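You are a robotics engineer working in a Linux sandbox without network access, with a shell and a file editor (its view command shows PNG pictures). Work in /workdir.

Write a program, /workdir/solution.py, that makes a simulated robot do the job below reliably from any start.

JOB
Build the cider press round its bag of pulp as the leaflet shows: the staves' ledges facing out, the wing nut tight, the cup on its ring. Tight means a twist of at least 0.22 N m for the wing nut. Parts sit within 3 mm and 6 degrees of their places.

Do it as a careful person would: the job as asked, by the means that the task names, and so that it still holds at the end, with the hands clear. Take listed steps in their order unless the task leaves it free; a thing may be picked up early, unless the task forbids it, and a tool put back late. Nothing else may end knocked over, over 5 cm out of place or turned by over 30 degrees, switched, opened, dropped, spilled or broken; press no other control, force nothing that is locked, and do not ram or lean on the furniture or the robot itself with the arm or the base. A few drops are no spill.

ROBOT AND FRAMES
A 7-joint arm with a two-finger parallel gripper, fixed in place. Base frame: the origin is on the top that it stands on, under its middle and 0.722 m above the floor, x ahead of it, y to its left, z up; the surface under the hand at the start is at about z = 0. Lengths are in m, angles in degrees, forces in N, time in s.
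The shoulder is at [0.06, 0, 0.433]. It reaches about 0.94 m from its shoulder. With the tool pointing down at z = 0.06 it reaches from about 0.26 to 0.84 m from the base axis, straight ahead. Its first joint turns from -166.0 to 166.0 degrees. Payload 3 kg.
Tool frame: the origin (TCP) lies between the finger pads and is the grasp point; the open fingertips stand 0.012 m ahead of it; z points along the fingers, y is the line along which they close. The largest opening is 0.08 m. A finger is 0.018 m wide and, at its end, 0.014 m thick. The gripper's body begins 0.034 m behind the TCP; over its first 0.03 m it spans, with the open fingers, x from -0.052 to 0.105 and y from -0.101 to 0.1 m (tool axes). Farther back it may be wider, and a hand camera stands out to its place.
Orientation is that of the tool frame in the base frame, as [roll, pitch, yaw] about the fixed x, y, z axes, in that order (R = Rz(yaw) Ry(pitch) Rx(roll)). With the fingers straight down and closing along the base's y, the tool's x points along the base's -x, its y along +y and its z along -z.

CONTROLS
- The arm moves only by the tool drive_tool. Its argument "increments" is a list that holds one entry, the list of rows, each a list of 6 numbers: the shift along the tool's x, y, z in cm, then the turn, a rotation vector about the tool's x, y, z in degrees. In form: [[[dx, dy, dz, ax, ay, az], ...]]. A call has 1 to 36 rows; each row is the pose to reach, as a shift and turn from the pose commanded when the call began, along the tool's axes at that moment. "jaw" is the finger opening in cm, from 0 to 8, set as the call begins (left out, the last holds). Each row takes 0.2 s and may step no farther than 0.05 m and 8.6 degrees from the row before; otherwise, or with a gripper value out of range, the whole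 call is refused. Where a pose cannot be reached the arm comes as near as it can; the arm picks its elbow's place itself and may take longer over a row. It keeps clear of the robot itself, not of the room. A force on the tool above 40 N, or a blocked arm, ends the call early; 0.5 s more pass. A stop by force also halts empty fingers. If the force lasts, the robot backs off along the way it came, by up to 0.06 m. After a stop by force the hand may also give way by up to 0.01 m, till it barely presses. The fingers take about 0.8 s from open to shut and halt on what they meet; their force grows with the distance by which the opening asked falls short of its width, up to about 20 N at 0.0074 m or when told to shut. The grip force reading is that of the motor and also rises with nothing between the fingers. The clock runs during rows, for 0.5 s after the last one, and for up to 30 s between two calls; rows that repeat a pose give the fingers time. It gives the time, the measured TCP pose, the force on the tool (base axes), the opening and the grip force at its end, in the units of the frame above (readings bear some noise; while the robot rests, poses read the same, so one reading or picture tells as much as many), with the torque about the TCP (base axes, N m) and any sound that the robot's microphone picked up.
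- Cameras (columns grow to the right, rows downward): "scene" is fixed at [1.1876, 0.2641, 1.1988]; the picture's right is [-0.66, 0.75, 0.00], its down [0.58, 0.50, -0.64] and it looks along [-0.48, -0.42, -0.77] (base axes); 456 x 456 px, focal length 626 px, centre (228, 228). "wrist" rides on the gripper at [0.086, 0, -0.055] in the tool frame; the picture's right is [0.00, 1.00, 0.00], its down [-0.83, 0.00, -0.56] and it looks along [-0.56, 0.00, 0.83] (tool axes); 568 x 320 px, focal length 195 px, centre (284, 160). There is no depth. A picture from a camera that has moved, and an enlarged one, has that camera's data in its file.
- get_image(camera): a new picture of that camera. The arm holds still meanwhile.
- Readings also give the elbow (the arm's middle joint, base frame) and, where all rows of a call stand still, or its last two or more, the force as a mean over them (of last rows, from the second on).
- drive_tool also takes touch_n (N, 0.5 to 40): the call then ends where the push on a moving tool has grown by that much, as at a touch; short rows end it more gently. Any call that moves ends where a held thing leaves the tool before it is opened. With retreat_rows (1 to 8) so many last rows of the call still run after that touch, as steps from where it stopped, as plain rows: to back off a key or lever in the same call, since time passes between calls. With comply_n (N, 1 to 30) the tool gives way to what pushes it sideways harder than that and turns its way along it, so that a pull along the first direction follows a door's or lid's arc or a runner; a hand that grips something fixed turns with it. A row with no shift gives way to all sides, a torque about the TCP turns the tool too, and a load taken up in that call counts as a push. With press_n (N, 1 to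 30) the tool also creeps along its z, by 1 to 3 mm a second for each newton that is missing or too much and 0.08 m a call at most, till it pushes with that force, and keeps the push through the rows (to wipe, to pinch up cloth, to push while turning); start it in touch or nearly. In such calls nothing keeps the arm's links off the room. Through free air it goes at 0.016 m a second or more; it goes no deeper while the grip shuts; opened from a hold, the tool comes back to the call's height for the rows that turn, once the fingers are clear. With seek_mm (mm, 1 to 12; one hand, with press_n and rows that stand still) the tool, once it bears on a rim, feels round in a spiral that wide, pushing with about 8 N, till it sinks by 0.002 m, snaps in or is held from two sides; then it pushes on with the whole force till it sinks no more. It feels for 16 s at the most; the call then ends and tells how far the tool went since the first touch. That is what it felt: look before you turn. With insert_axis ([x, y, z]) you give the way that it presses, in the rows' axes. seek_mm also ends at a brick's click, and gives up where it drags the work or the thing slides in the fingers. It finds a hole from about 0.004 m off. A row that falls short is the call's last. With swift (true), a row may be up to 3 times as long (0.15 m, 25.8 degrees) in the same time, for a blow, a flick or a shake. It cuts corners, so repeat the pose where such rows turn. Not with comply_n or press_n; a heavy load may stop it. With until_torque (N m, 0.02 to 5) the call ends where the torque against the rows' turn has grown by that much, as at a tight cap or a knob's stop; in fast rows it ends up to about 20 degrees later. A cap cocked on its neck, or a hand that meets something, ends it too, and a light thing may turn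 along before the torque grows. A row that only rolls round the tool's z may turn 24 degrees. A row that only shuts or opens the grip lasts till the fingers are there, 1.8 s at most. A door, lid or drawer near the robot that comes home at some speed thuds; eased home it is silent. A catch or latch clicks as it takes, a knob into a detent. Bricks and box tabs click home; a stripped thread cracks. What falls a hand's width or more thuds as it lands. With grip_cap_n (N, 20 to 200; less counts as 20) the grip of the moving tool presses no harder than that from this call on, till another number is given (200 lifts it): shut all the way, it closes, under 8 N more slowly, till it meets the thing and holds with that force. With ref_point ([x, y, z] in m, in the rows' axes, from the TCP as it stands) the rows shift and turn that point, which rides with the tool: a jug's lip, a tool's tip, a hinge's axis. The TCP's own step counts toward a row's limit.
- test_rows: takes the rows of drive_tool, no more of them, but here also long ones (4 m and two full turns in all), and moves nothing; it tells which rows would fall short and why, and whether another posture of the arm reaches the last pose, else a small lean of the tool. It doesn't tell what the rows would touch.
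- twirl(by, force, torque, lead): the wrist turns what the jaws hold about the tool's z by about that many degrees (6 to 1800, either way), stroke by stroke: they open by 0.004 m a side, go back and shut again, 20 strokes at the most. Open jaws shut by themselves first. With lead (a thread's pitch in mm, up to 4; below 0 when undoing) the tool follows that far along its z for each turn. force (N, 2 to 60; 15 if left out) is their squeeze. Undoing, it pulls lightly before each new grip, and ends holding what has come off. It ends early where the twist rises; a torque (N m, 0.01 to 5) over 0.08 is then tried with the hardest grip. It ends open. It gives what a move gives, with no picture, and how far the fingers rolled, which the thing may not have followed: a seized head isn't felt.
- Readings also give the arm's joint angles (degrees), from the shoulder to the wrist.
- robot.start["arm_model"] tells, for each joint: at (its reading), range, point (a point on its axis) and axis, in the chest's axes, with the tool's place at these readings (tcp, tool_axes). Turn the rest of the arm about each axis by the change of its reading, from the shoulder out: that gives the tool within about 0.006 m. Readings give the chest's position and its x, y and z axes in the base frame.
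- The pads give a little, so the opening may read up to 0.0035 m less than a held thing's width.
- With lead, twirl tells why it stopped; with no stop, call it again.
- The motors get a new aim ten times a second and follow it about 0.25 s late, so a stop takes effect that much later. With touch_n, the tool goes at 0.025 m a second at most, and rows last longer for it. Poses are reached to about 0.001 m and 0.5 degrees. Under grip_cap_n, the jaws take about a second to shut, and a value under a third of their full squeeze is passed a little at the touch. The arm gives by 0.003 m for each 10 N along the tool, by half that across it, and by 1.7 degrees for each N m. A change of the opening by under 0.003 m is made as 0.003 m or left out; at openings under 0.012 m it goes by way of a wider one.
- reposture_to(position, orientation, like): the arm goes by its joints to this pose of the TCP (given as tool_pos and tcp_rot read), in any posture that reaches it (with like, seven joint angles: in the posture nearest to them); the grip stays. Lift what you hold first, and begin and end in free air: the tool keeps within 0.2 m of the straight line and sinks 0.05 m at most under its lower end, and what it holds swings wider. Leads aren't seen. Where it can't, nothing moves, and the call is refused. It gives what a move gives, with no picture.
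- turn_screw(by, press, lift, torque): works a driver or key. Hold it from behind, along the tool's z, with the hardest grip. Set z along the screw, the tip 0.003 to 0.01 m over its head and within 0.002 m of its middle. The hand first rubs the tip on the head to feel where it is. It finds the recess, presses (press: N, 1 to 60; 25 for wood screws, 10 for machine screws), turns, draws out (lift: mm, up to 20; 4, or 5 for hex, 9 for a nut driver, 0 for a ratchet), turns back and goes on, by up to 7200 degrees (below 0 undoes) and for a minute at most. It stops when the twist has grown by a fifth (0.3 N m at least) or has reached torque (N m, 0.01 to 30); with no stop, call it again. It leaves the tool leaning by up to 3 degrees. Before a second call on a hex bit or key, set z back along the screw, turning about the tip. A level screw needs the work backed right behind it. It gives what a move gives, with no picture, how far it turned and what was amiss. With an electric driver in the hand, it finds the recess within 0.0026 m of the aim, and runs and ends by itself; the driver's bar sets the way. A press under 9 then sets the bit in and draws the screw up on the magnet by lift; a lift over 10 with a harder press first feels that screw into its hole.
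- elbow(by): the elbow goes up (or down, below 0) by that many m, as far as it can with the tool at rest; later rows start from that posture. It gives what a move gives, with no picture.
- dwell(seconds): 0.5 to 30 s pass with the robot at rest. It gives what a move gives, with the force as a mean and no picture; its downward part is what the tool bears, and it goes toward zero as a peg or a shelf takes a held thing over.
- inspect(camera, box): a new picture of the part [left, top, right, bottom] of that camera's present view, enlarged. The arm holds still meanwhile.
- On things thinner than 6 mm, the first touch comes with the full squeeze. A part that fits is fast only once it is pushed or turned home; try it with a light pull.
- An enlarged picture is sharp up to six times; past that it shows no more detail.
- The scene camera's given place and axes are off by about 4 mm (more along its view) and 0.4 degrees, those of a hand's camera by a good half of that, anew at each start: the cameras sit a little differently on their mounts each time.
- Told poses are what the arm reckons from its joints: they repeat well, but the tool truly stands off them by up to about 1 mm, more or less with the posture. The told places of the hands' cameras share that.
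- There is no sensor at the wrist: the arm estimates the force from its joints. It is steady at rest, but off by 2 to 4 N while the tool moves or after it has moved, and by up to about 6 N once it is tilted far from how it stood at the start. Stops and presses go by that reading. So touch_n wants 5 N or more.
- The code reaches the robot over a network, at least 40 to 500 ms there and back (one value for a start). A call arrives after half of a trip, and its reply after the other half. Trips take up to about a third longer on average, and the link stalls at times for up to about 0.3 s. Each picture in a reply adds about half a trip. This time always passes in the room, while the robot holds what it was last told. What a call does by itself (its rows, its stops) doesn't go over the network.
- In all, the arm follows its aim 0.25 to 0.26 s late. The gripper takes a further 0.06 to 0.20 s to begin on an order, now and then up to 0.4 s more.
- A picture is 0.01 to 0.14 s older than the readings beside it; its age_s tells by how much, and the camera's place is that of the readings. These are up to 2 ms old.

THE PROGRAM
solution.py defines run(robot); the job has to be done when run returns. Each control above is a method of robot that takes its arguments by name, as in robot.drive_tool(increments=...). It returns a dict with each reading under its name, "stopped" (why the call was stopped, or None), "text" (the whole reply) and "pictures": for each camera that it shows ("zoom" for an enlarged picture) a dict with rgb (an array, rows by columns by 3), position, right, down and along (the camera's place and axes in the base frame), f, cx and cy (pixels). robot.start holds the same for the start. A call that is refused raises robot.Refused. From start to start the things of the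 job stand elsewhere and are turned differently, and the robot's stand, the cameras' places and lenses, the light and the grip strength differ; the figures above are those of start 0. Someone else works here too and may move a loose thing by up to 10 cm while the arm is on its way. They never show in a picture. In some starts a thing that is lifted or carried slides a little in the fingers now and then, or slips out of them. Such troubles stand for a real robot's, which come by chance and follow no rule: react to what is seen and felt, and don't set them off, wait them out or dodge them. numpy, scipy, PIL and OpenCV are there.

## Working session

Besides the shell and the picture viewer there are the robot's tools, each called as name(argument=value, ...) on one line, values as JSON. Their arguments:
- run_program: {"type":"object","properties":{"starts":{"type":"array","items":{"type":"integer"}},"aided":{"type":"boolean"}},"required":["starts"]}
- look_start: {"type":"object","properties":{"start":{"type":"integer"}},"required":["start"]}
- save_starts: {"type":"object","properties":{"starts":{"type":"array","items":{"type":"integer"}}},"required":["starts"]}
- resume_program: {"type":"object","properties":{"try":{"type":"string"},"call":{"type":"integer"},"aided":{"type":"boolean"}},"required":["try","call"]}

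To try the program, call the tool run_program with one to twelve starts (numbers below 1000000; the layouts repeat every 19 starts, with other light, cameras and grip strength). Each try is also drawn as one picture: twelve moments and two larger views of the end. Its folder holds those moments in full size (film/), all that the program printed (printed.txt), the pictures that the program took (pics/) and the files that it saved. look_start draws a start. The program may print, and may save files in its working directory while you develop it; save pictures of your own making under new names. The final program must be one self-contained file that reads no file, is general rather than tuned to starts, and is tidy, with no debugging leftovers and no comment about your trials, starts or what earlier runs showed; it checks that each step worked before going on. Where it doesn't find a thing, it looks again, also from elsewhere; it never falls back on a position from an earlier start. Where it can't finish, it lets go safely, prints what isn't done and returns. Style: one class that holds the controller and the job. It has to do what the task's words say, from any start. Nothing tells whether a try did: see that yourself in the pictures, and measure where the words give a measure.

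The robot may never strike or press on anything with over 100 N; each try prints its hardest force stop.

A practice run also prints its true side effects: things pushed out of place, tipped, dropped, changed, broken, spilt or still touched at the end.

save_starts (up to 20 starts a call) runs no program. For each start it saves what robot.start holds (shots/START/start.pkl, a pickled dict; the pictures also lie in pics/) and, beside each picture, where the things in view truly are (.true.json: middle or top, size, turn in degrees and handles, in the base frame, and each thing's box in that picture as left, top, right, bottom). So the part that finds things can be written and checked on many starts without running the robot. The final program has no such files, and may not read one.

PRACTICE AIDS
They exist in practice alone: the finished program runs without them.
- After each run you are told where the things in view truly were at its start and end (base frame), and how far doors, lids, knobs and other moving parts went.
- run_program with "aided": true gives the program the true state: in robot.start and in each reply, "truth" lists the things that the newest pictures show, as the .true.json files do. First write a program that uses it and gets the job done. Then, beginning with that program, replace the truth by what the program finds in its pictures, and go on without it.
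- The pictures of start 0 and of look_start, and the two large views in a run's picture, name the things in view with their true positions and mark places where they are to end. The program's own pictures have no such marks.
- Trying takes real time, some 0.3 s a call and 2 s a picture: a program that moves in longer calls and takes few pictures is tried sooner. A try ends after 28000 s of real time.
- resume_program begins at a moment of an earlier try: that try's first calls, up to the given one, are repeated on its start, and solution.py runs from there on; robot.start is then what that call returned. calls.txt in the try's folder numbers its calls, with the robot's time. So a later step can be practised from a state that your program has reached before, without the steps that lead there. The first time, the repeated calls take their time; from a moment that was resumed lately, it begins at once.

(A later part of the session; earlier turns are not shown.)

```bash
cd /workdir; cat dev/p7_plan.py
```

```text
    # ------------------------------------------------------------ choosing grips

    def station(self, name, ways, grip, clutter, seated):
        """How the hand can serve a part at the end of one of its ways: come or go open, go or come loaded."""
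        tool = ways[0][-1] @ grip.pose
        if tool[2, 2] > (-0.3 if self.held else -0.45) or not clears_part(name, grip):
            return None
        least, options = self.caution * (1.3 if seated else 2.5) * MM, []
        for play in (0.002, 0.004) if seated else (0.0035, 0.006, 0.01):
            opening = min(grip.width + 2 * play, 0.08)
            room = self.hand_room(tool, opening, clutter, 70)
            if room < least:
                break
            options.append((0.006 / room + (0.002 if seated else 0.006) / play, opening, room))
        if not options or not len(self.postures(tool)):
            return None
        cost, opening, room = min(options)
        cost += 2 * (1 + tool[2, 2]) + 2 * (seated and name == "stave" and grip.pose[0, 0] < 0)
        for rank, way in enumerate(ways):
            parts = [twisted(a, twist_between(a, b) * share) for a, b in zip(way, way[1:])
                     for share in np.linspace(0, 0.9, max(4, int(np.linalg.norm((a - b)[:2, 3]) / 0.01)))]
            if any(self.hand_room(at @ grip.pose, grip.width, clutter) < least for at in parts):
                continue
            if name != "cup" and seated or self.lifts_clear(name, parts, way[-1], clutter):
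                for back in (0.1, 0.06):
                    joints = self.reach(clutter, tool @ shift(z=-back), tool, *[at @ grip.pose for at in way[-2::-1]])
                    if joints is not None:
                        cost += self.strain(joints).max() + 0.3 * rank + 5 * (0.1 - back)
                        return Record(way=way, opening=opening, room=room, back=back, joints=joints, cost=cost)
        return None

    def reach(self, clutter, *tools):
        """The easiest postures that take the tool through those poses, from the first in free air."""
        shunned = any(np.less(gap(tool, other), (0.02, 12)).all() for tool in tools for other in self.shunned)
        if not shunned and self.air(tools[0][None], clutter)[0] > 0.01 * self.caution - 0.014:
            joints = self.postures(*tools)
            for row in joints[:len(joints) * 3 // 4 + 1:len(joints) // 16 + 1]:
                if self.arm_room(row, clutter).min() > 0.01 * self.caution:
                    return row
        return None

    def lifts_clear(self, name, poses, rest, clutter):
        least = min(clearance(SHAPES[name], rest, clutter) - MM, 0.004)
        return all(clearance(SHAPES[name], at, clutter) >= least for at in poses)

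    def ways_to(self, at, grip):
        """Ways by which a loose part can come down to that pose, or be lifted from it; a stretched arm draws it in."""
        back, out = -(at @ grip.pose)[:3, 2] * (X + Y), (at[:3, 3] - SHOULDER) * (X + Y)
        inward = [-0.11 * unit(out) + 0.11 * Z] * int(np.linalg.norm(out) > 0.72)
        raised = [[pose(step) @ at, at] for step in [*inward, 0.13 * Z, 0.07 * Z]]
        return raised + [[pose(0.1 * back + 0.09 * Z) @ at, pose(0.05 * back + 0.012 * Z) @ at, shift(z=0.008) @ at, at]]

    def served(self, name, site, grip, clutter):
        key = (site.pose @ grip.pose + 1).round(4).tobytes()
        if key not in site.stations:
            site.stations[key] = self.station(name, site.ways or self.ways_to(site.pose, grip), grip, clutter, bool(site.seat))
        return site.stations[key]

    def best_move(self, name, start, goals, clutter):
        """The best grip and ways to take a part from its start to one of the goals."""
        best, tried = None, 0
        for grip in grips_for(name):
            if best and (tried > 30 or grip.cost + 2 > best.cost):
                break
            if goals[0].seat and not grip.final:
                continue
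            pick = self.served(name, start, grip, clutter)
            for goal in goals if pick else ():
                if best and grip.cost + pick.cost + 0.9 > best.cost:
                    break
                drop = self.served(name, goal, grip, clutter)
                if drop and (not best or grip.cost + pick.cost + drop.cost < best.cost):
                    best = Record(do=self.take, grip=grip, pick=pick, drop=drop, goal=goal, cost=grip.cost + pick.cost + drop.cost)
            tried += bool(pick and best)
        return best

    def chain(self, name, start, levels, clutter):
        """The first of the moves that take a part through one site of each level, with the cost of the worst."""
        stages = levels[0]
        while stages:
            move = self.best_move(name, start, stages, clutter)
            if not move or len(levels) == 1:
                return move
            after = self.chain(name, move.goal, levels[1:], clutter)
            if after and after.pick.cost < 5:
                move.cost = max(move.cost, after.cost)
                return move
            stages = [stage for stage in stages if stage.stations is not move.goal.stations]
        return None

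    def free_spot(self, thing, clutter):
        """A level, handy place with room all round, to set a part down and grip it anew."""
        spots = lattice(self.mat.pose @ shift(0, 0.1), 0.46, 0.33, 0.02).reshape(-1, 3)
        border = 0.1 if thing.name == "hoop" else 0.06
        spots = spots[ground(self.mat, spots, border) == ground(self.mat, spots, -border)]
        spots[:, 2] = ground(self.mat, spots)
        near, near_tall = (cKDTree(clutter.marks[:2, clutter.marks[2] > height].T).query(spots[:, :2])[0] for height in (-1, 0.06))
        room = np.minimum(np.minimum(near, near_tall - 0.05), 0.12)
        merit = room - 2 * np.maximum(border + 0.01 - room, 0) - 3 * (outreach(spots) - 0.52) ** 2
        return spots[np.argmax(merit + self.random.normal(0, 0.005 / self.caution, len(spots)))]

    def stages(self, thing, seat, spot, attitude):
        """Sites for the part at that spot, at all turns."""
        rest, stations = resting(thing.shape, attitude), {}
        if thing.name in ROUND and abs(attitude[2, 2]) > 0.7:
            return [site(pose(spot) @ rest @ twin, stations=stations) for twin in seat.twins]
        return [site(pose(spot) @ turn(Z, yaw) @ rest) for yaw in range(0, 360, 30)]

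    def seats(self, seat):
        """Sites for a part in its seat, each way round that it fits."""
        stand, stations = self.stand.pose, {}
        return [site(stand @ seat.pose @ twin, [[stand @ at @ twin for at in way] for way in seat.ways], seat, stations)
                for twin in seat.twins]

    def plan_drop(self, goal, seat):
        """How to put the part down as it lies in the fingers: at the goal if that can be done, else on a free spot."""
        part, clutter = self.held, self.clutter()
        grip = Record(pose=inverse(self.hold), width=self.grip.width, clear=True)
        choices = [] if not goal else [self.seats(seat)] if goal.seat else [[site(shift(z=h) @ goal.pose)] for h in (0, 0.002)]
        for height, attitude in product((0, 0.002, 0.006), (UPRIGHT, squared(part.pose))):
            choices.append(self.stages(part, seat, self.free_spot(part, clutter) + height * Z, attitude))
        for sites, self.caution in product(choices, (1.0, 0.6, 0.3)):
            drops = [Record(**vars(drop), goal=place) for place in sites
                     for drop in [self.station(part.name, place.ways or self.ways_to(place.pose, grip), grip, clutter,
                                               bool(place.seat))] if drop]
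            for drop in sorted(drops, key=lambda d: d.cost + np.abs(d.joints[-1] - self.joints).max() / 300)[:2]:
                if self.route(self.joints, drop.joints[-1], clutter):
                    return drop
        return None

    def plan(self, things, seat, last=None):
        """The next move toward filling the seat, and the part that it is for.

        A part goes straight to the seat if it can, else by way of free spots, else it is first tipped up or brought clear.
        What the last move was meant to make possible is tried first.
        """
        name, rounds = seat.name, [(things, caution, (0, 1, 1, 2)) for caution in (1.0, 0.6, 0.3)]
        if last and last.goal and not last.goal.seat:
            rounds = [([last.thing], caution, (0, 1, 1)[:2 * last.depth - 1]) for caution in (1.0, 0.6)] + rounds
        elif last and not last.goal:
            rounds = [([last.thing], caution, (0, 1, 1, 2)) for caution in (1.0, 0.6)] + rounds
        for parts, self.caution, depths in rounds:
            seats, clutter = self.seats(seat), self.clutter(*parts)
            easiest = min((grip.cost + drop.cost for grip in grips_for(name) if grip.final for goal in seats[:4]
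                           for drop in [self.served(name, goal, grip, clutter)] if drop), default=None)
            if easiest is None:
                continue
            starts = [(thing, site(thing.pose), self.clutter(thing)) for thing in parts]
            options = []
            for depth, (thing, start, clutter) in product(depths, starts):
                spot, attitudes = self.free_spot(thing, clutter), [squared(thing.pose), UPRIGHT][2 - depth:]
                levels = [self.stages(thing, seat, spot, attitude) for attitude in attitudes]
                move = self.chain(name, start, [*levels, seats], clutter)
                if move:
                    move.thing, move.depth, move.cost = thing, depth, move.cost + 2.5 * depth
                    options.append(move)
                    if move.cost < easiest + 5 + 2.5 * depth:
                        break
            if options:
                return min(options, key=lambda option: option.cost)
            for thing, _, clutter in starts:
                move = self.plan_tip(thing, clutter)
                if not move and parts is things:
                    shifted = last and last.goal and gap(last.goal.pose, thing.pose)[0] < 0.03
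                    move = not shifted and self.plan_shift(thing, seat, clutter) or self.plan_drag(thing, clutter)
                if move:
                    return move
        for self.caution, thing in product((1.0, 0.3), things):
            move = self.plan_rake(thing)
            if move:
                return move
        raise Impasse(f"there is no way to bring a {name} to its place")

    def plan_slide(self, at, clutter):
        """The best grip and way to slide the cup from that pose on the board onto its ring."""
        home, slides, self.caution = pose((self.stand.pose @ LEAFLET[-1].pose - at)[:3, 3]) @ at, [], 1.0
        for grip in grips_for("cup"):
            if grip.final and (len(slides) < 20 or grip.cost < slides[0].grip.cost + 1):
                above = at @ grip.pose @ shift(z=-0.08) @ inverse(grip.pose)
                slide = self.station("cup", [[above, at, home]], grip, clutter, True)
                if slide and self.hand_room(at @ grip.pose, slide.opening, clutter, 70) > 0.003:
                    slides.append(Record(**vars(slide), grip=grip))
        return min(slides, key=lambda slide: slide.cost + slide.grip.cost, default=None)

    def plan_tip(self, thing, clutter):
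        """A move that sets an overturned part down at such a lean that it falls toward upright when let go."""
        shape, start, spot = thing.shape, site(thing.pose), self.free_spot(thing, clutter)
        leans = () if thing.name == "stave" else range(10, int(angle(thing.pose[:3, 2], Z)) - 20, 5)
        for lean, axis in product(leans, (Y, -Y, X, -X)):
            rests = [resting(shape, turn(axis, lean + more)) for more in (-5, 0, 7)]
            if np.diff([carry(rest, shape.skin.mean(0))[2] for rest in rests]).min() > 0:
                sites = [site(pose(spot + 0.004 * Z) @ turn(Z, yaw) @ rests[1]) for yaw in range(0, 360, 30)]
                move = self.best_move(thing.name, start, sites, clutter)
                if move:
                    move.thing, move.depth = thing, 1
                    return move
        return None

    def plan_shift(self, thing, seat, clutter):
        """A move that takes a part, lying as it does, to a free spot."""
        sites = self.stages(thing, seat, self.free_spot(thing, clutter), squared(thing.pose))
        move = self.best_move(thing.name, site(thing.pose), sites, clutter)
        return move and Record(**vars(move), thing=thing, depth=1)

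    def cramp(self, name, at, clutter):
        """A rough measure of how much stands in the way of the plainest grips on a part at that pose."""
        grips = [grip for grip in grips_for(name) if at[2, :3] @ grip.pose[:3, 2] < -0.85]
        counts = [np.sum(gaps_to(hand_shape(round(grip.width / MM) + 8, 70), at @ grip.pose, clutter.marks) < 0.008)
                  for grip in grips[::len(grips) // 14 + 1]]
        return np.sqrt(min(counts, default=0)) + 40 * max(0.28 - outreach(at[:3, 3]), 0)

    def slides(self, name, at, clutter):
        """The free ways for a part over the ground, as lists of motions, each with whether it turns."""
        middle, corners = carry(at, SHAPES[name].centre), SHAPES[name].corners
        level = ground(self.mat, middle, -0.01)
        bearings = bearing(self.mat.pose[:3, 0]) + np.arange(0, 360, 30)
        for toward, speed, twist in product(bearings, (0.015, 0.005), (0,) if name in ROUND else (0, -12, 12)):
            motions = []
            for k in range(9 if twist or speed > 0.01 else 0):
                motion = pose(middle + k * speed * heading(toward)) @ turn(Z, k * twist) @ pose(-middle)
                if (ground(self.mat, carry(motion, middle), -0.01) < level
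                        or ground(self.mat, carry(motion @ at, corners)).max() > ground(self.mat, carry(at, corners)).max()
                        or not self.lifts_clear(name, [motion @ at], at, clutter)):
                    break
                motions.append(motion)
            yield motions, bool(twist)

    def settled(self, name, at, clutter):
        """The pose, or the level one that a leaning part takes there if nothing props it up any more."""
        shape, middle = SHAPES[name], carry(at, SHAPES[name].centre)
        rest = pose(middle * (X + Y) + ground(self.mat, middle) * Z) @ resting(shape, squared(at))
        propped = gap(at, rest)[1] < 2 or on_brink(make_thing(name, rest), self.mat) or clearance(shape, rest, clutter) < 0
        return at if propped else rest

    def drags(self, name, at, clutter):
        """The drags that the arm can make, each with the best hold for it."""
        holds = []
        for tool, opening, firm in presses(name, at, int(1000 / self.caution ** 2), self.random):
            room = self.hand_room(tool, opening, clutter, 70)
            joints = self.reach(clutter, tool @ shift(z=-0.08), tool) if room > 0.004 * self.caution and len(holds) < 150 else None
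            if joints is not None:
                holds.append((0.01 / room + self.strain(joints).max() + 3 * (1 + tool[2, 2]) - firm, tool, opening, firm))
        holds.sort(key=lambda hold: hold[0])
        for motions, turns in self.slides(name, at, clutter):
            done = 1
            for _, tool, opening, _ in [hold for hold in holds if hold[3] or not turns][:25]:
                tools = list(takewhile(lambda t: self.hand_room(t, opening, clutter, 70) > 0.004 * self.caution,
                                       (motion @ tool for motion in motions)))
                joints = None
                while len(tools) > done and joints is None:
                    joints = self.reach(clutter, tool @ shift(z=-0.08), tool, tools[len(tools) // 2], tools[-1])
                    tools = tools[:-2] if joints is None else tools
                for k in range(done, len(tools)):
                    end = self.settled(name, motions[k] @ at, clutter)
                    yield Record(do=self.drag, goal=None, tools=tools[:k + 1], opening=opening, end=end, joints=joints)
                done = max(done, len(tools))
                if done >= len(motions):
                    break

    def plan_drag(self, thing, clutter):
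        """The first of the drags that bring a cramped part to where it can be gripped."""
        name, untried = thing.name, [(0, thing.pose, None)]
        for _ in range(5):
            if not untried:
                break
            _, at, first = untried.pop(0)
            options = [(self.cramp(name, drag.end, clutter) + 0.2 * len(drag.tools)
                        + on_brink(make_thing(name, drag.end), self.mat), drag.end, first or drag)
                       for drag in self.drags(name, at, clutter)]
            for _, end, drag in sorted(options, key=lambda option: option[0])[:25]:
                picks = (self.served(name, site(end), grip, clutter) for grip in grips_for(name)[::3])
                if any(pick and pick.cost < 4 / self.caution for pick in picks):
                    drag.thing = thing
                    return drag
            untried = sorted([option for option in untried + options if np.greater(gap(option[1], at), (0.025, 20)).any()],
                             key=lambda option: option[0])
        return None

    def steps_inward(self, thing, clutter):
        """The free, straight shifts of a part that bring it nearer, if need be by one more of them; the best first."""
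        def steps(at):
            return [motion[:3, 3] for motions, turns in self.slides(thing.name, at, clutter) if not turns for motion in motions[::-4]]

        middle = middle_of(thing)
        options = [(0.75 * outreach(middle + step + [0 * step, *steps(pose(step) @ thing.pose)]).min() + 0.25 * outreach(middle + step), step)
                   for step in steps(thing.pose) if np.linalg.norm(step) > 0.02]
        return [step for distance, step in sorted(options, key=lambda option: option[0])[:6] if distance < outreach(middle) - 0.03]

    def plan_rake(self, thing):
        """A move that draws a part in from beyond the fingers' reach, with one side of the hoop let down behind it."""
        hoop, middle = next((t for t in self.loose() if t.name == "hoop" and t is not thing), None), middle_of(thing)
        if not hoop or outreach(middle) < 0.7:
            return None
        clutter, lone, start = self.clutter(thing, hoop), make_clutter([thing]), site(hoop.pose)
        stages = self.stages(hoop, None, self.free_spot(hoop, self.clutter(hoop)), UPRIGHT)
        for step, ahead in product(self.steps_inward(thing, clutter), (0.03, 0.015, 0)):
            along, sites = unit(step), []
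            for yaw in bearing(SHOULDER - middle) - bearing(step) + np.array([0, -30, 30, 180, 150, 210]):
                at = pose(middle * (X + Y) + ahead * along) @ turn(Z, bearing(step)) @ turn(Y, -15) @ turn(Z, yaw)
                at = shift(z=sinking(make_thing("hoop", at), self.mat) + 0.002) @ at
                way = [pose(0.06 * Z + 0.02 * along) @ at, shift(z=0.03) @ at, at, pose(step + (0.04 - ahead) * along) @ at]
                if min(clearance(hoop.shape, at, lone), clearance(hoop.shape, way[-1], clutter)) > 0.005:
                    sites.append(site(way[-1], [way]))
            fetch = sites and (self.best_move("hoop", start, sites, clutter) or self.chain("hoop", start, [stages, sites], clutter))
            if fetch:
                return Record(do=self.rake, goal=None, thing=thing, fetch=Record(**vars(fetch), thing=hoop), end=pose(step) @ thing.pose)
        return None
```

```bash
cd /workdir; sed -n 243,400p dev/p8_job.py
```

```text
            self.move(*[self.above] * (back > 0.03), target @ shift(z=-back), stride=0.015)
        return target

    def take(self, move):
        """Grips a part and lifts it."""
        thing, planned = move.thing, move.thing.pose
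        tool = self.approach(thing, planned @ move.grip.pose, move.pick.opening, move.pick.joints[0])
        thing.lost = True
        if self.feel(tool, 0.002, 8) > 0.003:
            thing.lost, self.shunned = bool(self.stopped), [*self.shunned, tool]
            raise Mishap(f"the fingers met something on their way to a {thing.name}")
        self.jaws(0)
        log("  gripped", self.width, move.grip.width, self.reply["grip_force"], self.force)
        if abs(self.width - move.grip.width + MM) > min(0.0035, 0.5 * move.grip.width):
            self.jaws(move.pick.opening)
            raise Mishap(f"the fingers did not close on a {thing.name} as they should")
        self.held, self.grip, self.hold = thing, move.grip, inverse(self.tool) @ thing.pose
        self.hold = self.known_hold = shift(y=-carry(self.hold, move.grip.contact)[1]) @ self.hold
        lift = [thing.pose @ inverse(planned) @ at @ inverse(self.hold) for at in move.pick.way[-2::-1]]
        thing.lost, thing.doubt, self.above = False, 0.0, lift[-1]
        self.move(*lift, stride=0.015)
        self.measure_held()

    def drag(self, move):
        """Drags a part over the ground with the fingertips pressed on its top."""
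        thing = move.thing
        start = self.approach(thing, move.tools[0], move.opening, move.joints[0])
        thing.lost, self.shunned = True, [*self.shunned, start]
        if self.feel(shift(z=-0.005) @ start) > 0.012 or not self.stopped:
            raise Mishap(f"the fingers did not come down on a {thing.name} as they should")
        tools = [self.aim @ inverse(move.tools[0]) @ tool for tool in move.tools]
        self.move(*tools[1:], stride=0.002, swing=2, press_n=8)
        log("  dragged", self.stopped, self.force)
        self.above, thing.pose = self.aim @ shift(z=-0.08), self.aim @ inverse(tools[0]) @ thing.pose
        self.move(shift(z=0.006) @ self.aim, self.above, stride=0.015)
        self.confirm(thing)

    def rake(self, move):
        """Lets the hoop down behind a part that lies too far out and draws that in, or first sets the hoop down more handily."""
        self.take(move.fetch)
        if not move.fetch.goal.ways:
            self.deliver(move.fetch.goal, None)
            return
        self.travel(move.fetch.drop.joints[-1])
        self.measure_held()
        start, above, behind, end = (at @ inverse(self.hold) for at in move.fetch.drop.way)
        self.move(start, above, stride=0.015)
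        move.thing.lost = True
        if self.feel(behind, 0.003, 8) < 0.006:
            move.thing.pose = move.end
            self.feel(pose((self.aim - behind)[:3, 3]) @ end, 0.004, 8)
        self.above = shift(z=0.1) @ self.aim
        self.move(self.above, stride=0.015)

    def release(self, drop):
        """Lets go of the part and draws the hand back."""
        part, self.held = self.held, None
        part.pose, self.above = self.tool @ self.hold, self.aim @ shift(z=-drop.back)
        self.jaws(drop.opening)
        self.move(self.aim @ shift(z=-0.03), stride=0.006)
        self.move(self.above)

    def set_down(self, drop):
        """Stands the held part on a free spot."""
        part, way = self.held, drop.way
        self.move(*[at @ inverse(self.hold) for at in [*way[:-1], shift(z=0.02) @ way[-1]][:len(way)]], stride=0.015)
        self.feel(shift(z=0.004) @ way[-1] @ inverse(self.hold), 0.004, 8)
        self.feel(shift(z=-0.004) @ way[-1] @ inverse(self.hold), force=5)
        self.release(drop)
        self.confirm(part)

    def lay_down(self):
        """Sets the held part down right under the fingers, where no better spot can be reached."""
        self.held.lost = True
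        self.feel(shift(z=-self.aim[2, 3]) @ self.aim, 0.005)
        self.release(Record(back=0.08, opening=self.width + 0.012))

    def over(self, place):
        """The tool's pose that has the held part at a pose in the stand's frame."""
        return self.stand.pose @ place @ inverse(self.hold)

    def line_up(self, place):
        """Brings the held part to a pose in the stand's frame, by what the camera sees of both."""
        for attempt in range(5):
            self.move(pose(RUN_UP) @ self.over(place), stride=0.012)
            self.move(self.over(place), stride=0.003, rest=1)
            self.measure_held()
            self.measure_stand()
            error = twist_between(self.stand.pose @ place, self.held.pose)
            log("  line up", 1000 * error[:3], np.degrees(error[3:]))
            if np.linalg.norm(error[:2]) < (0.5 + 0.1 * attempt) * MM and np.linalg.norm(error[3:]) < np.radians(1):
                return

    def insert(self, way):
        """Takes the held part down the way, given in the stand's frame, till it is felt to be home.

        Where it bears on a rim it is lifted and tried a little aside, mostly along the camera's line of sight.
        The hoop is hardly pressed down: it would tip the staves and slip past their ledges.
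        """
        sink = 0.001 if self.held.name == "hoop" else 0.004
        for ahead, aside in PECKS:
            sight = bearing((inverse(self.stand.pose) @ self.aim)[:3, :3] @ (self.hold[:3, 3] - CAMERA[:3, 3]))
            self.line_up(pose((ahead * heading(sight) + aside * heading(sight + 90)) * MM) @ way[0])
            for place in way[1:-1]:
                self.feel(self.over(place), 0.003, 8)
            home = self.over(way[-1])
            below = pose((self.aim - home)[:3, 3] * (X + Y) * (len(way) < 3) - sink * Z) @ home
            self.feel(below, force=8)
            if 0.003 < (self.tool - home)[2, 3] < 0.55 * (way[-2] - way[-1])[2, 3]:
                self.feel(below, force=10)
            log("  seated?", 1000 * (self.tool[:3, 3] - home[:3, 3]), ahead, aside)
            if gap(self.tool, home)[0] < 0.003 + 0.001 * np.hypot(ahead, aside) / 2 or self.tool[2, 3] < home[2, 3]:
                return
            self.move(*map(self.over, way[-2::-1]), stride=0.005)
        raise Mishap(f"the {self.held.name} would not go home")

    def rolls(self, degrees, lead=0.0):
        """Poses that roll the tool about its own axis, and advance it by the lead for each turn."""
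        return [self.aim @ shift(z=lead * a / 360) @ turn(Z, a) for a in np.linspace(0, degrees, 4)[1:]]

    def start_nut(self, way):
        """Sets the nut on the spindle with the wrist wound back, and turns it into the thread."""
        self.move(*self.rolls(STROKE[0] - 90 - self.joints[6]), swing=8)
        self.above, yaw = self.aim, bearing((inverse(self.stand.pose) @ self.aim @ self.hold)[:3, 0])
        self.insert([pose(place[:3, 3]) @ turn(Z, yaw) for place in way])
        self.wind()

    def wind(self):
        """Turns the gripped nut on to the end of the wrist's stroke, unless the twist rises."""
        self.move(*self.rolls(STROKE[1] - self.joints[6], PITCH), swing=5.2, until_torque=0.6)
        log("    wound", bool(self.stopped), self.force, self.torque, self.joints[6], self.width)

    def hover(self, tools, clutter):
        """Takes the hand into the free air behind the handiest of those poses, and returns that one."""
        options = [(self.strain(rows).max() + 8 * (1 + tool[2, 2]), rows[0], tool) for tool in tools
                   for rows in [self.reach(clutter, tool @ shift(z=-0.06), tool)] if rows is not None]
        if not options:
            raise Impasse("the top of the press is out of reach")
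        _, joints, tool = min(options, key=lambda option: option[0] + np.abs(option[1] - self.joints).max() / 300)
        self.travel(joints)
        return tool

    def tighten(self, nut):
        """Turns the nut down till the fingers slide round its hub, which takes about twice the twist that is asked.

        A grip off the hub's middle jolts the stack, so each grip is set by the side pushes felt in those before.
        The last strokes are short and quick, so that the parts under the nut have no time to creep.
        """
        grip = next(grip for grip in grips_for(nut.name) if grip.final)
        off = inverse(nut.pose @ grip.pose) @ self.aim
        if np.linalg.norm(off[:2, 3]) > 0.01 or angle(off[:3, 2], Z) > 5:
            self.hover([nut.pose @ grip.pose @ turn(Z, a) for a in range(0, 360, 30)], self.clutter(nut))
        driven, stalls, wary, aside = False, 0, 0, np.zeros(3)
        for _ in range(70):
            self.move(*self.rolls(STROKE[0] - self.joints[6]), swing=8)
            self.above, expected = self.aim, inverse(self.stand.pose) @ nut.pose
            self.measure_placed(nut, [make_thing(nut.name, nut.pose @ turn(Z, a)) for a in range(0, 180, 15)], 1.7, 6)
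            self.check_seat(nut)
```

```bash
cd /workdir; grep -n "LEAFLET\|BESIDE_RING" dev/p4*.py dev/p5*.py | head; grep -n -A32 "^def make_seat\|^def seat\|^LEAFLET" dev/p4b_grips.py dev/p4_shapes.py | cut -c1-200 | head -90
```

```text
dev/p4b_grips.py:100:LEAFLET = [
dev/p4b_grips.py:112:BESIDE_RING = [seat("cup", 0, (117, y, 18.5), 5, [(12, 0, 70), (0, 0, 8)]) for y in (55, -55)]
dev/p4b_grips.py:91:def seat(name, yaw, place, symmetry, *ways, end=0):
dev/p4b_grips.py-92-    """Where a part belongs in the stand's frame, and the ways to where it is let go as offsets from that place."""
dev/p4b_grips.py-93-    def at(offset):
dev/p4b_grips.py-94-        return turn(Z, yaw) @ pose(np.add(place, offset) * MM)
dev/p4b_grips.py-95-
dev/p4b_grips.py-96-    return Record(name=name, pose=at(0), ways=[[at(offset) for offset in [*way, end]] for way in ways],
dev/p4b_grips.py-97-                  twins=[turn(Z, a) for a in range(0, 360, symmetry)])
dev/p4b_grips.py-98-
dev/p4b_grips.py-99-
dev/p4b_grips.py:100:LEAFLET = [
dev/p4b_grips.py-101-    *[seat("stave", yaw, (60.7, 0, 65.5), 360, [(3, 0, 112), (0, 0, 22)], [(22, 0, 45), (0, 0, 22)])
dev/p4b_grips.py-102-      for yaw in (0, 90, 180, 270, 45, 135, 225, 315)],
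dev/p4b_grips.py-103-    seat("hoop", 0, (0, 0, 149.2), 180, [(0, 0, 90), (0, 0, 28)]),
dev/p4b_grips.py-104-    *[seat("half plate", yaw, (0, 0, 146.3), 360, [(4.8, 0, 60), (0.1, 0, 29)]) for yaw in (0, 180)],
dev/p4b_grips.py-105-    *[seat("block", yaw, (0, 18, 173.7), 180, [(0, 5, 55), (0, 2.5, 8)], end=(0, 2.5, 0)) for yaw in (0, 180)],
dev/p4b_grips.py-106-    seat("disc", 0, (0, 0, 194), 20, [(0, 0, 60), (0, 0, 33)]),
dev/p4b_grips.py-107-    seat("wing nut", 0, (0, 0, 216), 30, [(0, 0, 44), (0, 0, 11)]),
dev/p4b_grips.py-108-    seat("cup", 0, (117, 0, 18.5), 5, *[[far * heading(side) + 70 * Z, near * heading(side) + 3.5 * Z, 3.5 * Z]
dev/p4b_grips.py-109-                                        for near, far, sides in ((32, 45, (0, -30, 30)), (34, 60, (-55, 55)), (46, 78, (-77, 77)))
dev/p4b_grips.py-110-                                        for side in sides]),
dev/p4b_grips.py-111-]
dev/p4b_grips.py-112-BESIDE_RING = [seat("cup", 0, (117, y, 18.5), 5, [(12, 0, 70), (0, 0, 8)]) for y in (55, -55)]
dev/p4b_grips.py-113-
dev/p4b_grips.py-114-
dev/p4b_grips.py-115-def site(at, ways=None, seat=None, stations=None):
dev/p4b_grips.py-116-    """A pose at which a part lies or is to lie, with what is known of how the hand can serve it there."""
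dev/p4b_grips.py-117-    return Record(pose=at, ways=ways, seat=seat, stations={} if stations is None else stations)
dev/p4b_grips.py-118-
dev/p4b_grips.py-119-
dev/p4b_grips.py-120-def squared(at):
dev/p4b_grips.py-121-    """The attitude, turned by the least that brings one of its axes upright."""
dev/p4b_grips.py-122-    up = at[:3, np.abs(at[2, :3]).argmax()]
dev/p4b_grips.py-123-    return pose(axes=Rotation.align_vectors([Z * np.sign(up[2])], [up])[0].as_matrix() @ at[:3, :3])
dev/p4b_grips.py-124-
dev/p4b_grips.py-125-
dev/p4b_grips.py-126-def presses(name, at, count, rng):
dev/p4b_grips.py-127-    """Ways to press on a part's top and so drag it: tool pose, opening and whether it can turn the part.
dev/p4b_grips.py-128-
dev/p4b_grips.py-129-    First come those with both fingertips far apart, then that many by chance with one.
dev/p4b_grips.py-130-    """
dev/p4b_grips.py-131-    corners = SHAPES[name].corners
dev/p4b_grips.py-132-    heights = carry(squared(at) if gap(squared(at), at)[1] < 25 else at, corners)[:, 2]
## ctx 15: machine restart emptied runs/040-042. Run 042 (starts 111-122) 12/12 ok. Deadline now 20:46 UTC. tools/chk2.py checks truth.
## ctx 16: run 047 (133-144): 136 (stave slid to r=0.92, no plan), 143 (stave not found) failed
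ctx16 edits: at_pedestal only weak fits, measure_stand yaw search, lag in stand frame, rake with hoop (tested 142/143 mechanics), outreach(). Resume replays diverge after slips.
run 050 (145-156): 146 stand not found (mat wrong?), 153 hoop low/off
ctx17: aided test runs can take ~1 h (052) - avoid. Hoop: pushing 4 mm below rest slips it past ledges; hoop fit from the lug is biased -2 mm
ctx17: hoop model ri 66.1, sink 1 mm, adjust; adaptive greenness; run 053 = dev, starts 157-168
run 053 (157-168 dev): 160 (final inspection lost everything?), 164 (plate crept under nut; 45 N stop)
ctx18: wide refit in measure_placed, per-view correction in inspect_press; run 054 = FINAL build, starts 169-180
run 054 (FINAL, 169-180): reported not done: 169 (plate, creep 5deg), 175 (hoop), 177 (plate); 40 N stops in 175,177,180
```

```bash
cd /workdir; tail -75 runs/054_start169/calls.txt | cut -c1-170; grep -h " slide " runs/053_start*/log.txt runs/050_start*/log.txt | cut -c1-170
```

```text
1015 1892.8 s drive_tool
1016 1894.4 s drive_tool
1017 1900.0 s drive_tool
1018 1900.2 s inspect
1019 1900.6 s inspect
1020 1902.1 s drive_tool
1021 1903.7 s drive_tool
1022 1905.0 s drive_tool
1023 1906.2 s drive_tool
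1024 1907.3 s drive_tool
1025 1908.5 s drive_tool
1026 1910.1 s drive_tool
1027 1912.0 s drive_tool
1028 1912.3 s inspect
1029 1912.7 s inspect
1030 1914.2 s drive_tool
1031 1916.8 s drive_tool
1032 1918.1 s drive_tool
1033 1919.6 s drive_tool
1034 1920.7 s drive_tool
1035 1922.3 s drive_tool
1036 1923.9 s drive_tool
1037 1926.4 s drive_tool
1038 1926.8 s inspect
1039 1927.2 s inspect
1040 1928.7 s drive_tool
1041 1932.2 s drive_tool
1042 1933.5 s drive_tool
1043 1934.7 s drive_tool
1044 1935.8 s drive_tool
1045 1937.8 s drive_tool
1046 1939.3 s drive_tool
1047 1943.1 s drive_tool
1048 1943.3 s inspect
1049 1943.8 s inspect
1050 1945.2 s drive_tool
1051 1948.8 s drive_tool
1052 1950.1 s drive_tool
1053 1951.5 s drive_tool
1054 1952.6 s drive_tool
1055 1954.1 s drive_tool
1056 1955.6 s drive_tool
1057 1957.5 s drive_tool
1058 1957.8 s inspect
1059 1958.2 s inspect
1060 1961.0 s drive_tool
1061 1964.2 s reposture_to
1062 1967.2 s reposture_to
1063 1967.5 s inspect
1064 1967.8 s inspect
1065 1969.6 s drive_tool
1066 1969.8 s inspect
1067 1971.1 s drive_tool
1068 1971.3 s inspect
1069 1972.4 s drive_tool
1070 1975.1 s drive_tool
1071 1976.7 s drive_tool
1072 1979.9 s drive_tool
1073 1981.1 s drive_tool
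1074 1983.0 s drive_tool
1075 1984.3 s drive_tool
1076 1984.5 s inspect
1077 1985.0 s inspect
1078 1987.3 s reposture_to
1079 1989.5 s reposture_to
1080 1991.6 s reposture_to
1081 1992.8 s reposture_to
1082 1993.1 s inspect
1083 1995.6 s reposture_to
1084 1995.9 s inspect
1085 1998.5 s reposture_to
1086 1998.7 s inspect
1087 2001.2 s reposture_to
1088 2002.4 s reposture_to
1089 2002.6 s inspect
== 1757 slide [ 0.  0. 26.][-180.   30. -180.] 0.06 [ -75.   24.    9.  142.   62.   31. -150.]
== 1581 slide [ 0.  0. 26.][180.  30.  20.] 0.06 [  23.   23.   13.  144.   68.   27. -150.]
== 1696 slide [  9.6 -21.6  37. ][-180.   20. -150.] 0.0136 [ -11.    6.   14.  169.  129.   15. -174.]
== 1557 slide [ 0.  0. 26.][-180.   40. -160.] 0.06 [  15.   24.    7.  145.   68.   40. -162.]
== 1569 slide [ 0.  0. 26.][-180.   40. -120.] 0.06 [ -14.   28.  -30.  144.   60.   58. -174.]
== 1925 slide [ 0.  0. 26.][-180.   30.  -60.] 0.06 [ -17.   39.   20.  141. -112.  -19.   12.]
== 1516 slide [ 0.  0. 26.][180.  30. -80.] 0.06 [ -31.   23.   18.  145.   65.   26. -150.]
== 1998 slide [ 0.  0. 26.][-180.   30. -180.] 0.06 [ -40.   41.   30.  144. -129.  -13.   24.]
== 1607 slide [ 0.  0. 26.][180.  30. 100.] 0.06 [ -18.   23.    7.  143.   71.   29. -150.]
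== 1848 slide [ 0.  0. 26.][180.  40. 120.] 0.06 [  15.   25.    6.  144.   68.   41. -162.]
== 1742 slide [ 0.  0. 26.][-180.   30. -160.] 0.06 [ -25.   41.   28.  142. -118.  -13.   18.]
== 1566 slide [ 0.  0. 26.][180.  40. 160.] 0.06 [ -55.   52.   35.  144. -131.  -11.   12.]
== 1550 slide [ 0.  0. 26.][180.  30. 100.] 0.06 [ -21.   23.    9.  143.   71.   28. -150.]
== 1692 slide [ 0.  0. 26.][-180.   40. -120.] 0.06 [  17.   24.    4.  144.   69.   41. -162.]
== 1359 slide [ 0.  0. 26.][-180.   20. -160.] 0.06 [  -8.   32.   20.  143. -119.  -11.   36.]
== 1983 slide [ 0.  0. 26.][180.  20.  60.] 0.06 [ -10.   32.   24.  142. -121.   -8.   42.]
== 2359 slide [ 0.  0. 26.][-180.   30. -160.] 0.06 [ -83.   43.   35.  142. -130.   -9.   30.]
== 1840 slide [ 0.  0. 26.][180.  30.  80.] 0.06 [ -77.   24.   11.  142.   58.   30. -150.]
== 1651 slide [ 0.  0. 26.][-180.   40. -180.] 0.06 [ -54.   51.   30.  144. -132.  -15.   12.]
== 1437 slide [ 0.  0. 26.][-180.   30.  -40.] 0.06 [  66.   40.   30.  117.  -45.   63. -186.]
== 1520 slide [ 0.  0. 26.][-180.   30.  -20.] 0.06 [  37.   32.   22.  131.  -51.   53. -192.]
== 1479 slide [ 0.  0. 26.][-180.   30.  -40.] 0.06 [114.  44. -52. 148.  22.  19.  96.]
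```

```bash
cd /workdir; grep -h -A26 " slide " runs/053_start15[789]/log.txt | cut -c1-190 | head -70; sed -n 1,90p dev/p4b_grips.py | grep -n -i -B1 -A6 "cup\|nut\|hoop"
```

```text
== 1757 slide [ 0.  0. 26.][-180.   30. -180.] 0.06 [ -75.   24.    9.  142.   62.   31. -150.]
  confirm cup [ 301.4 -357.9   27.2][-0.  -0.1 22.6] moved [0.0005, 1.07] support 0.87 64.69
   [view 255]
  confirm cup [ 301.2 -357.9   27.2][ 0.  -0.1 22.3] moved [0.0002, 0.31] support 0.89 125.88
   [view 256]
  feel None short [0.69 0.61 0.92] force [-0.1 -0.7 -1.5]
  feel None short [ 0.85 -0.32  0.64] force [ 1.2 -0.6  0.5]
  feel None short [0.9  0.03 0.84] force [-0.6 -1.1  1.7]
  stand moved [-0.41  0.59 -0.57  0.18 -0.13 -0.29] support 0.77 251.72
   [view 257]
   [view 258]
  ring [ 0.0347 -0.0293 -0.0124] 0.84 38.82
  in seat [116.   -0.3  18.5][   0.1    0.  -156.2] [0.89] 62.76
## state 16 time 1788.0 cpu 259
   swing off 4.11 [ -80.  -16.   12.  150.   42.   55. -120.] [ -85.  -16.   16.  149.   43.   55. -120.] None
  final hoop [  0.6   1.3 149.1][-0.2  0.2  0.2] [0.0015, 0.36] 0.8 384.07
  final half plate [ -0.4   0.3 145.6][   1.     0.  -179.9] [0.0008, 1.02] 0.82 94.12
  final half plate [  1.   -0.3 146.1][-0.  -0.4 -0.3] [0.0011, 0.48] 0.81 104.42
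  final wing nut [  0.4   0.2 205.1][-0.6  0.1 44.9] [0.0006, 0.63] 0.83 157.15
  final cup [116.8  -0.2  17.8][   0.2    0.6 -156. ] [0.0007, 0.6] 0.88 131.85
  final disc [ -0.1  -0.3 193.4][   0.2    0.2 -159.3] [0.0006, 0.31] 0.87 100.88
  final block [ -0.4  17.6 173.3][-0.1 -0.4 -0.1] [0.0007, 0.47] 0.85 102.99
  final block [  1.2 -17.9 173.2][  -0.5    0.1 -179.8] [0.0012, 0.51] 0.83 86.22
  final stave [  0.2 -59.7  65.9][  0.2   0.2 -90.5] [0.0008, 0.58] 0.68 88.43
  final stave [-60.4   0.6  65.7][ -0.3  -0.2 180. ] [0.0006, 0.41] 0.78 88.76
  final stave [43.2 43.  65.6][-0.1 -0.1 44.6] [0.0002, 0.43] 0.82 79.08
  final stave [ 43.2 -42.3  65.1][  0.3  -0.2 -44.8] [0.0006, 0.42] 0.75 79.04
--
== 1581 slide [ 0.  0. 26.][180.  30.  20.] 0.06 [  23.   23.   13.  144.   68.   27. -150.]
   swing off 4.44 [114.  -9. -53. 140. -11.  46. -43.] [118. -11. -57. 140. -13.  46. -42.] None
  confirm cup [354.6 304.2  28.3][  0.    0.3 -82.2] moved [0.0016, 1.66] support 0.86 63.8
   [view 260]
  confirm cup [354.7 304.   28.3][  0.    0.3 -81.7] moved [0.0003, 0.43] support 0.86 124.72
   [view 261]
  feel None short [-0.99  0.65  0.09] force [-0.2  0.   0. ]
  feel None short [-0.52  0.28  0.07] force [ 0.1 -2.   0. ]
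  stand moved [ 0.21 -1.09 -0.02  0.06  0.35  0.62] support 0.67 282.46
   [view 262]
   [view 263]
  ring [ 0.24 -0.25  0.35] 0.84 39.79
  in seat [115.    0.1  18.5][0.1 0.2 8.6] [0.83] 60.34
  feel None short [-0.35 -0.07 -0.03] force [-0.1 -1.9  0.7]
  feel None short [-1.16  0.35 -0.13] force [ 0.  -1.3  0. ]
  feel None short [-0.87 -0.23  0.07] force [ 0.1 -0.9  1. ]
  stand moved [-0.12  0.02 -0.55 -0.08  0.24  0.51] support 0.63 275.08
   [view 264]
   [view 265]
  ring [ 0.1  -0.01  0.3 ] 0.84 37.77
  in seat [116.8   0.8  18.5][0.1 0.3 8.5] [0.82] 64.1
## state 16 time 1617.7 cpu 322
   swing off 4.37 [ 72.  -6. -21. 147.  17.  36. -73.] [ 76.  -6. -26. 147.  16.  35. -72.] None
  final hoop [  0.2   0.6 149.2][   0.   -0. -180.] [0.0006, 0.0317] 0.81 401.83
  final half plate [  0.4  -1.6 146.3][-0.2  0.1  0.6] [0.0013, 0.66] 0.8 84.56
  final half plate [  0.2   0.5 146.3][   0.3   -0.9 -179.9] [0.0007, 0.98] 0.67 105.07
  final wing nut [  0.2   0.2 205.6][  0.3   0.1 143.6] [0.0006, 0.35] 0.85 192.78
--
== 1696 slide [  9.6 -21.6  37. ][-180.   20. -150.] 0.0136 [ -11.    6.   14.  169.  129.   15. -174.]
  confirm cup [296.   31.3  28.1][-1.2 -0.5 15.4] moved [0.0012, 2.47] support 0.85 68.19
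   [view 249]
  confirm cup [295.9  31.4  28.1][-1.3 -0.4 14.7] moved [0.0001, 0.69] support 0.9 133.53
   [view 250]
  stand moved [-0.41  1.38 -0.04  1.42  0.11 -4.17] support 0.64 190.7
   [view 251]
  feel None short [ 0.44  0.76 -0.01] force [-0.6 -0.4  0.7]
  feel None short [0.02 0.62 0.61] force [-1.2 -4.   1.1]
  stand moved [-0.08 -2.01  0.23 -0.51  0.15 -1.89] support 0.69 224.69
   [view 252]
   [view 253]
  ring [-0.56 -0.95  1.18] 0.84 39.24
  in seat [116.1  -1.5  18.5][  0.8  -0.5 167.4] [0.32] 60.51
6-ALL_ROUND, FROM_ABOVE = range(-180, 180, 10), range(-60, 61, 10)
7:ROUND = ("disc", "cup")
8-
9-
10-def pinches(frame, width, faces, xs, zs, tilts, final=()):
11-    """Grips that close along the frame's y on faces (x0, x1, z0, z1), with the TCP at each x and z.
12-
13-    The hand leans by the tilt toward the frame's x. Only at the final tilts may it put a part in its seat.
--
44-                 *pinches(turn(Z, 90), 13, back, (-10, 0, 10), (70, 50, 25), ALL_ROUND)]
45:    elif name == "hoop":
46-        grips = [*[grip for yaw in (0, 180) for grip in
47-                   pinches(turn(Z, yaw), 14, [(68.6, 89.6, 0, 16)], (80, 83), (14, 17), FROM_ABOVE, range(-30, 31))],
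48-                 *[grip for yaw in (30, 60, 90, 120, 150) for side in (0, 180) for grip in
49-                   pinches(turn(Z, yaw + side) @ shift(67.3) @ turn(Z, 90), 5.0, [(-9, 9, 0, 16)], [0], (14, 17), (-20, 0, 20))]]
50-    elif name == "half plate":
51-        rib, across = [(-35.5, 35.5, 11, 28)], shift(26) @ turn(Z, 90)
--
60-        grips = round_pinches(56, 12, (13.5, 15, 16.5), range(0, 180, 20), range(-40, 41))
61:    elif name == "cup":
62-        grips = [*round_pinches(52, 36, (26, 32, 38), range(0, 180, 20), FROM_ABOVE),
63-                 *pinches(np.eye(4), 50.5, [(-0.5, 0.5, 0, 33)], [0], (10, 20), range(80, 281, 10))]
64-        for yaw, tilt in product(range(0, 360, 20), range(-25, 26, 5)):
65-            wall = turn(Z, yaw) @ shift(23.5) @ turn(Z, 90)
66-            for grip in pinches(wall, 5.6, [(-9, 9, 0, 36)], [tilt / 8], [37], [tilt], [tilt]):
67-                grips.append(grip)
```

```bash
cd /workdir; python3 - <<'E'
import glob,re,numpy as np
rows=[]
for f in sorted(glob.glob('runs/04[3-9]_start*/log.txt')+glob.glob('runs/05[0-3]_start*/log.txt')):
    L=open(f).read().split('\n')
    idx=[i for i,l in enumerate(L) if ' slide [' in l and l.startswith('==')]
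    if not idx: continue
    i=idx[-1]
    before=[l for l in L[:i] if 'in seat' in l and re.search(r'\[11\d\.\d*\s+-?5\d',l)]
    nums=lambda l:[float(x) for x in re.findall(r'-?\d+\.\d*',l)]
    seats=[nums(l)[:2] for l in L[i:] if 'in seat' in l]
    fin=[nums(l)[:2] for l in L[i:] if 'final cup' in l]
    feels=[nums(l)[:3] for l in L[i:] if l.strip().startswith('feel')]
    print(f[5:17], nums(before[-1])[:2] if before else None, L[i].split(']')[0][-18:], seats, 'final',fin, len(feels))
E
```

```text
043_start117 [117.1, -55.4] slide [ 0.  0. 26. [[116.7, 1.9], [117.2, 0.1]] final [[118.0, 0.0]] 5
043_start118 [116.2, -55.4] slide [ 0.  0. 26. [[116.9, 0.5]] final [[117.1, 0.5]] 3
043_start123 [116.4, 54.2] slide [ 0.  0. 26. [[115.8, 0.2]] final [[116.1, 0.7]] 2
043_start124 [116.4, 54.4] slide [ 0.  0. 26. [[116.7, -1.0]] final [[117.2, -0.8]] 3
043_start125 [116.9, 55.4] slide [ 0.  0. 26. [[115.2, -1.6], [117.0, 0.5]] final [[117.8, 0.0]] 4
043_start126 [118.2, 54.8] slide [ 0.  0. 26. [[115.3, -0.9], [117.4, -1.7]] final [[118.0, -1.5]] 4
043_start128 [117.4, 55.6] slide [ 0.  0. 26. [[117.0, -0.7]] final [[117.6, -0.3]] 3
043_start129 [116.7, 54.8] slide [ 0.  0. 26. [[116.7, -1.5]] final [[117.0, -1.4]] 2
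043_start130 [116.3, 55.2] slide [ 0.  0. 26. [[117.2, -1.0]] final [[117.9, -0.7]] 3
043_start131 [116.9, 55.0] slide [ 0.  0. 26. [[116.2, -0.9]] final [[116.5, -0.6]] 2
043_start132 [116.6, 54.2] slide [ 0.  0. 26. [[117.1, 0.2]] final [[117.5, 0.5]] 2
047_start133 [117.7, 54.9] slide [ 0.  0. 26. [[116.6, -0.6]] final [[117.4, -0.4]] 3
047_start134 [116.8, 54.3] slide [ 0.  0. 26. [[115.9, 0.5]] final [[116.4, 0.7]] 2
047_start135 [116.1, -54.3] slide [ 0.  0. 26. [[117.0, 0.6]] final [[117.4, 0.3]] 10
047_start137 [116.2, -55.5] slide [ 0.  0. 26. [[116.4, 2.0], [116.9, 0.6]] final [[117.0, 0.6]] 4
047_start138 [116.3, 55.3] slide [ 0.  0. 26. [[115.6, -0.2]] final [[116.0, 0.0]] 2
047_start139 [117.1, 55.5] slide [ 0.  0. 26. [[118.0, 0.4]] final [[118.6, 0.8]] 2
047_start140 [116.5, 53.8] slide [ 0.  0. 32. [[116.3, -0.0]] final [[116.7, -0.1]] 3
047_start141 [116.0, 55.0] slide [ 0.  0. 26. [[115.6, -0.2]] final [[116.1, 0.2]] 2
047_start142 [116.9, 55.5] slide [ 0.  0. 26. [[115.1, 0.6], [115.9, 0.8]] final [[116.4, 1.6]] 4
047_start144 [116.8, 55.0] slide [ 0.  0. 26. [[117.2, -0.4]] final [[117.6, -0.3]] 2
050_start145 [117.5, 55.5] slide [ 0.  0. 26. [[118.5, -0.8]] final [[118.5, -0.5]] 2
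050_start147 [117.2, 55.3] slide [ 0.  0. 26. [[115.2, -1.0], [116.5, 0.6]] final [[117.2, 0.7]] 5
050_start148 [116.2, 54.4] slide [ 0.  0. 26. [[116.0, -0.0]] final [[116.5, -0.0]] 3
050_start149 [117.1, 54.2] slide [ 0.  0. 26. [[117.7, 0.4]] final [[118.0, 0.5]] 3
050_start150 [117.9, 54.1] slide [ 0.  0. 26. [[117.3, -0.3]] final [[118.1, -0.3]] 2
050_start151 [116.7, 54.7] slide [ 0.  0. 26. [[115.9, 0.7]] final [[116.4, 0.7]] 2
050_start152 [116.2, 55.4] slide [ 0.  0. 26. [[114.2, -1.7], [116.4, 0.5]] final [[117.1, 0.6]] 5
050_start153 [116.6, 54.2] slide [ 0.  0. 26. [[116.4, 0.1]] final [[116.2, 0.1]] 3
050_start154 [116.4, -54.3] slide [ 0.  0. 26. [[116.0, 1.2]] final [[116.5, 1.1]] 2
050_start155 [117.1, -55.9] slide [ 0.  0. 26. [[115.3, 0.8], [117.5, -1.3]] final [[117.9, -1.0]] 5
050_start156 [116.9, 55.0] slide [ 0.  0. 26. [[115.5, -1.8], [117.1, 0.0]] final [[117.4, 0.0]] 5
053_start157 [116.1, 55.5] slide [ 0.  0. 26. [[116.0, -0.3]] final [[116.8, -0.2]] 3
053_start158 [116.6, 54.5] slide [ 0.  0. 26. [[115.0, 0.1], [116.8, 0.8]] final [[117.3, 0.8]] 5
053_start159 [117.3, 54.8] [  9.6 -21.6  37.  [[116.1, -1.5]] final [[116.2, 0.6]] 2
053_start160 [116.5, 55.0] slide [ 0.  0. 26. [[117.9, 3.5], [116.2, 0.4]] final [[116.6, 2.1]] 4
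053_start161 [117.3, 54.2] slide [ 0.  0. 26. [[114.9, 0.8], [117.5, 0.9]] final [[118.3, 0.4]] 6
053_start162 [116.9, 54.6] slide [ 0.  0. 26. [[116.7, -0.0]] final [[117.2, 0.3]] 2
053_start163 [117.3, 55.3] slide [ 0.  0. 26. [[116.7, -0.8]] final [[117.5, -0.1]] 2
053_start164 [117.2, 55.0] slide [ 0.  0. 26. [[117.3, -0.5]] final [[118.1, -0.3]] 3
053_start166 [116.6, 55.2] slide [ 0.  0. 26. [[116.1, -2.5], [117.0, -0.8]] final [[117.9, -0.7]] 5
053_start167 [116.6, 54.8] slide [ 0.  0. 26. [[116.5, -0.3]] final [[117.2, -0.2]] 3
053_start168 [116.1, 54.2] slide [ 0.  0. 26. [[116.9, 0.3]] final [[117.4, 0.6]] 3
```

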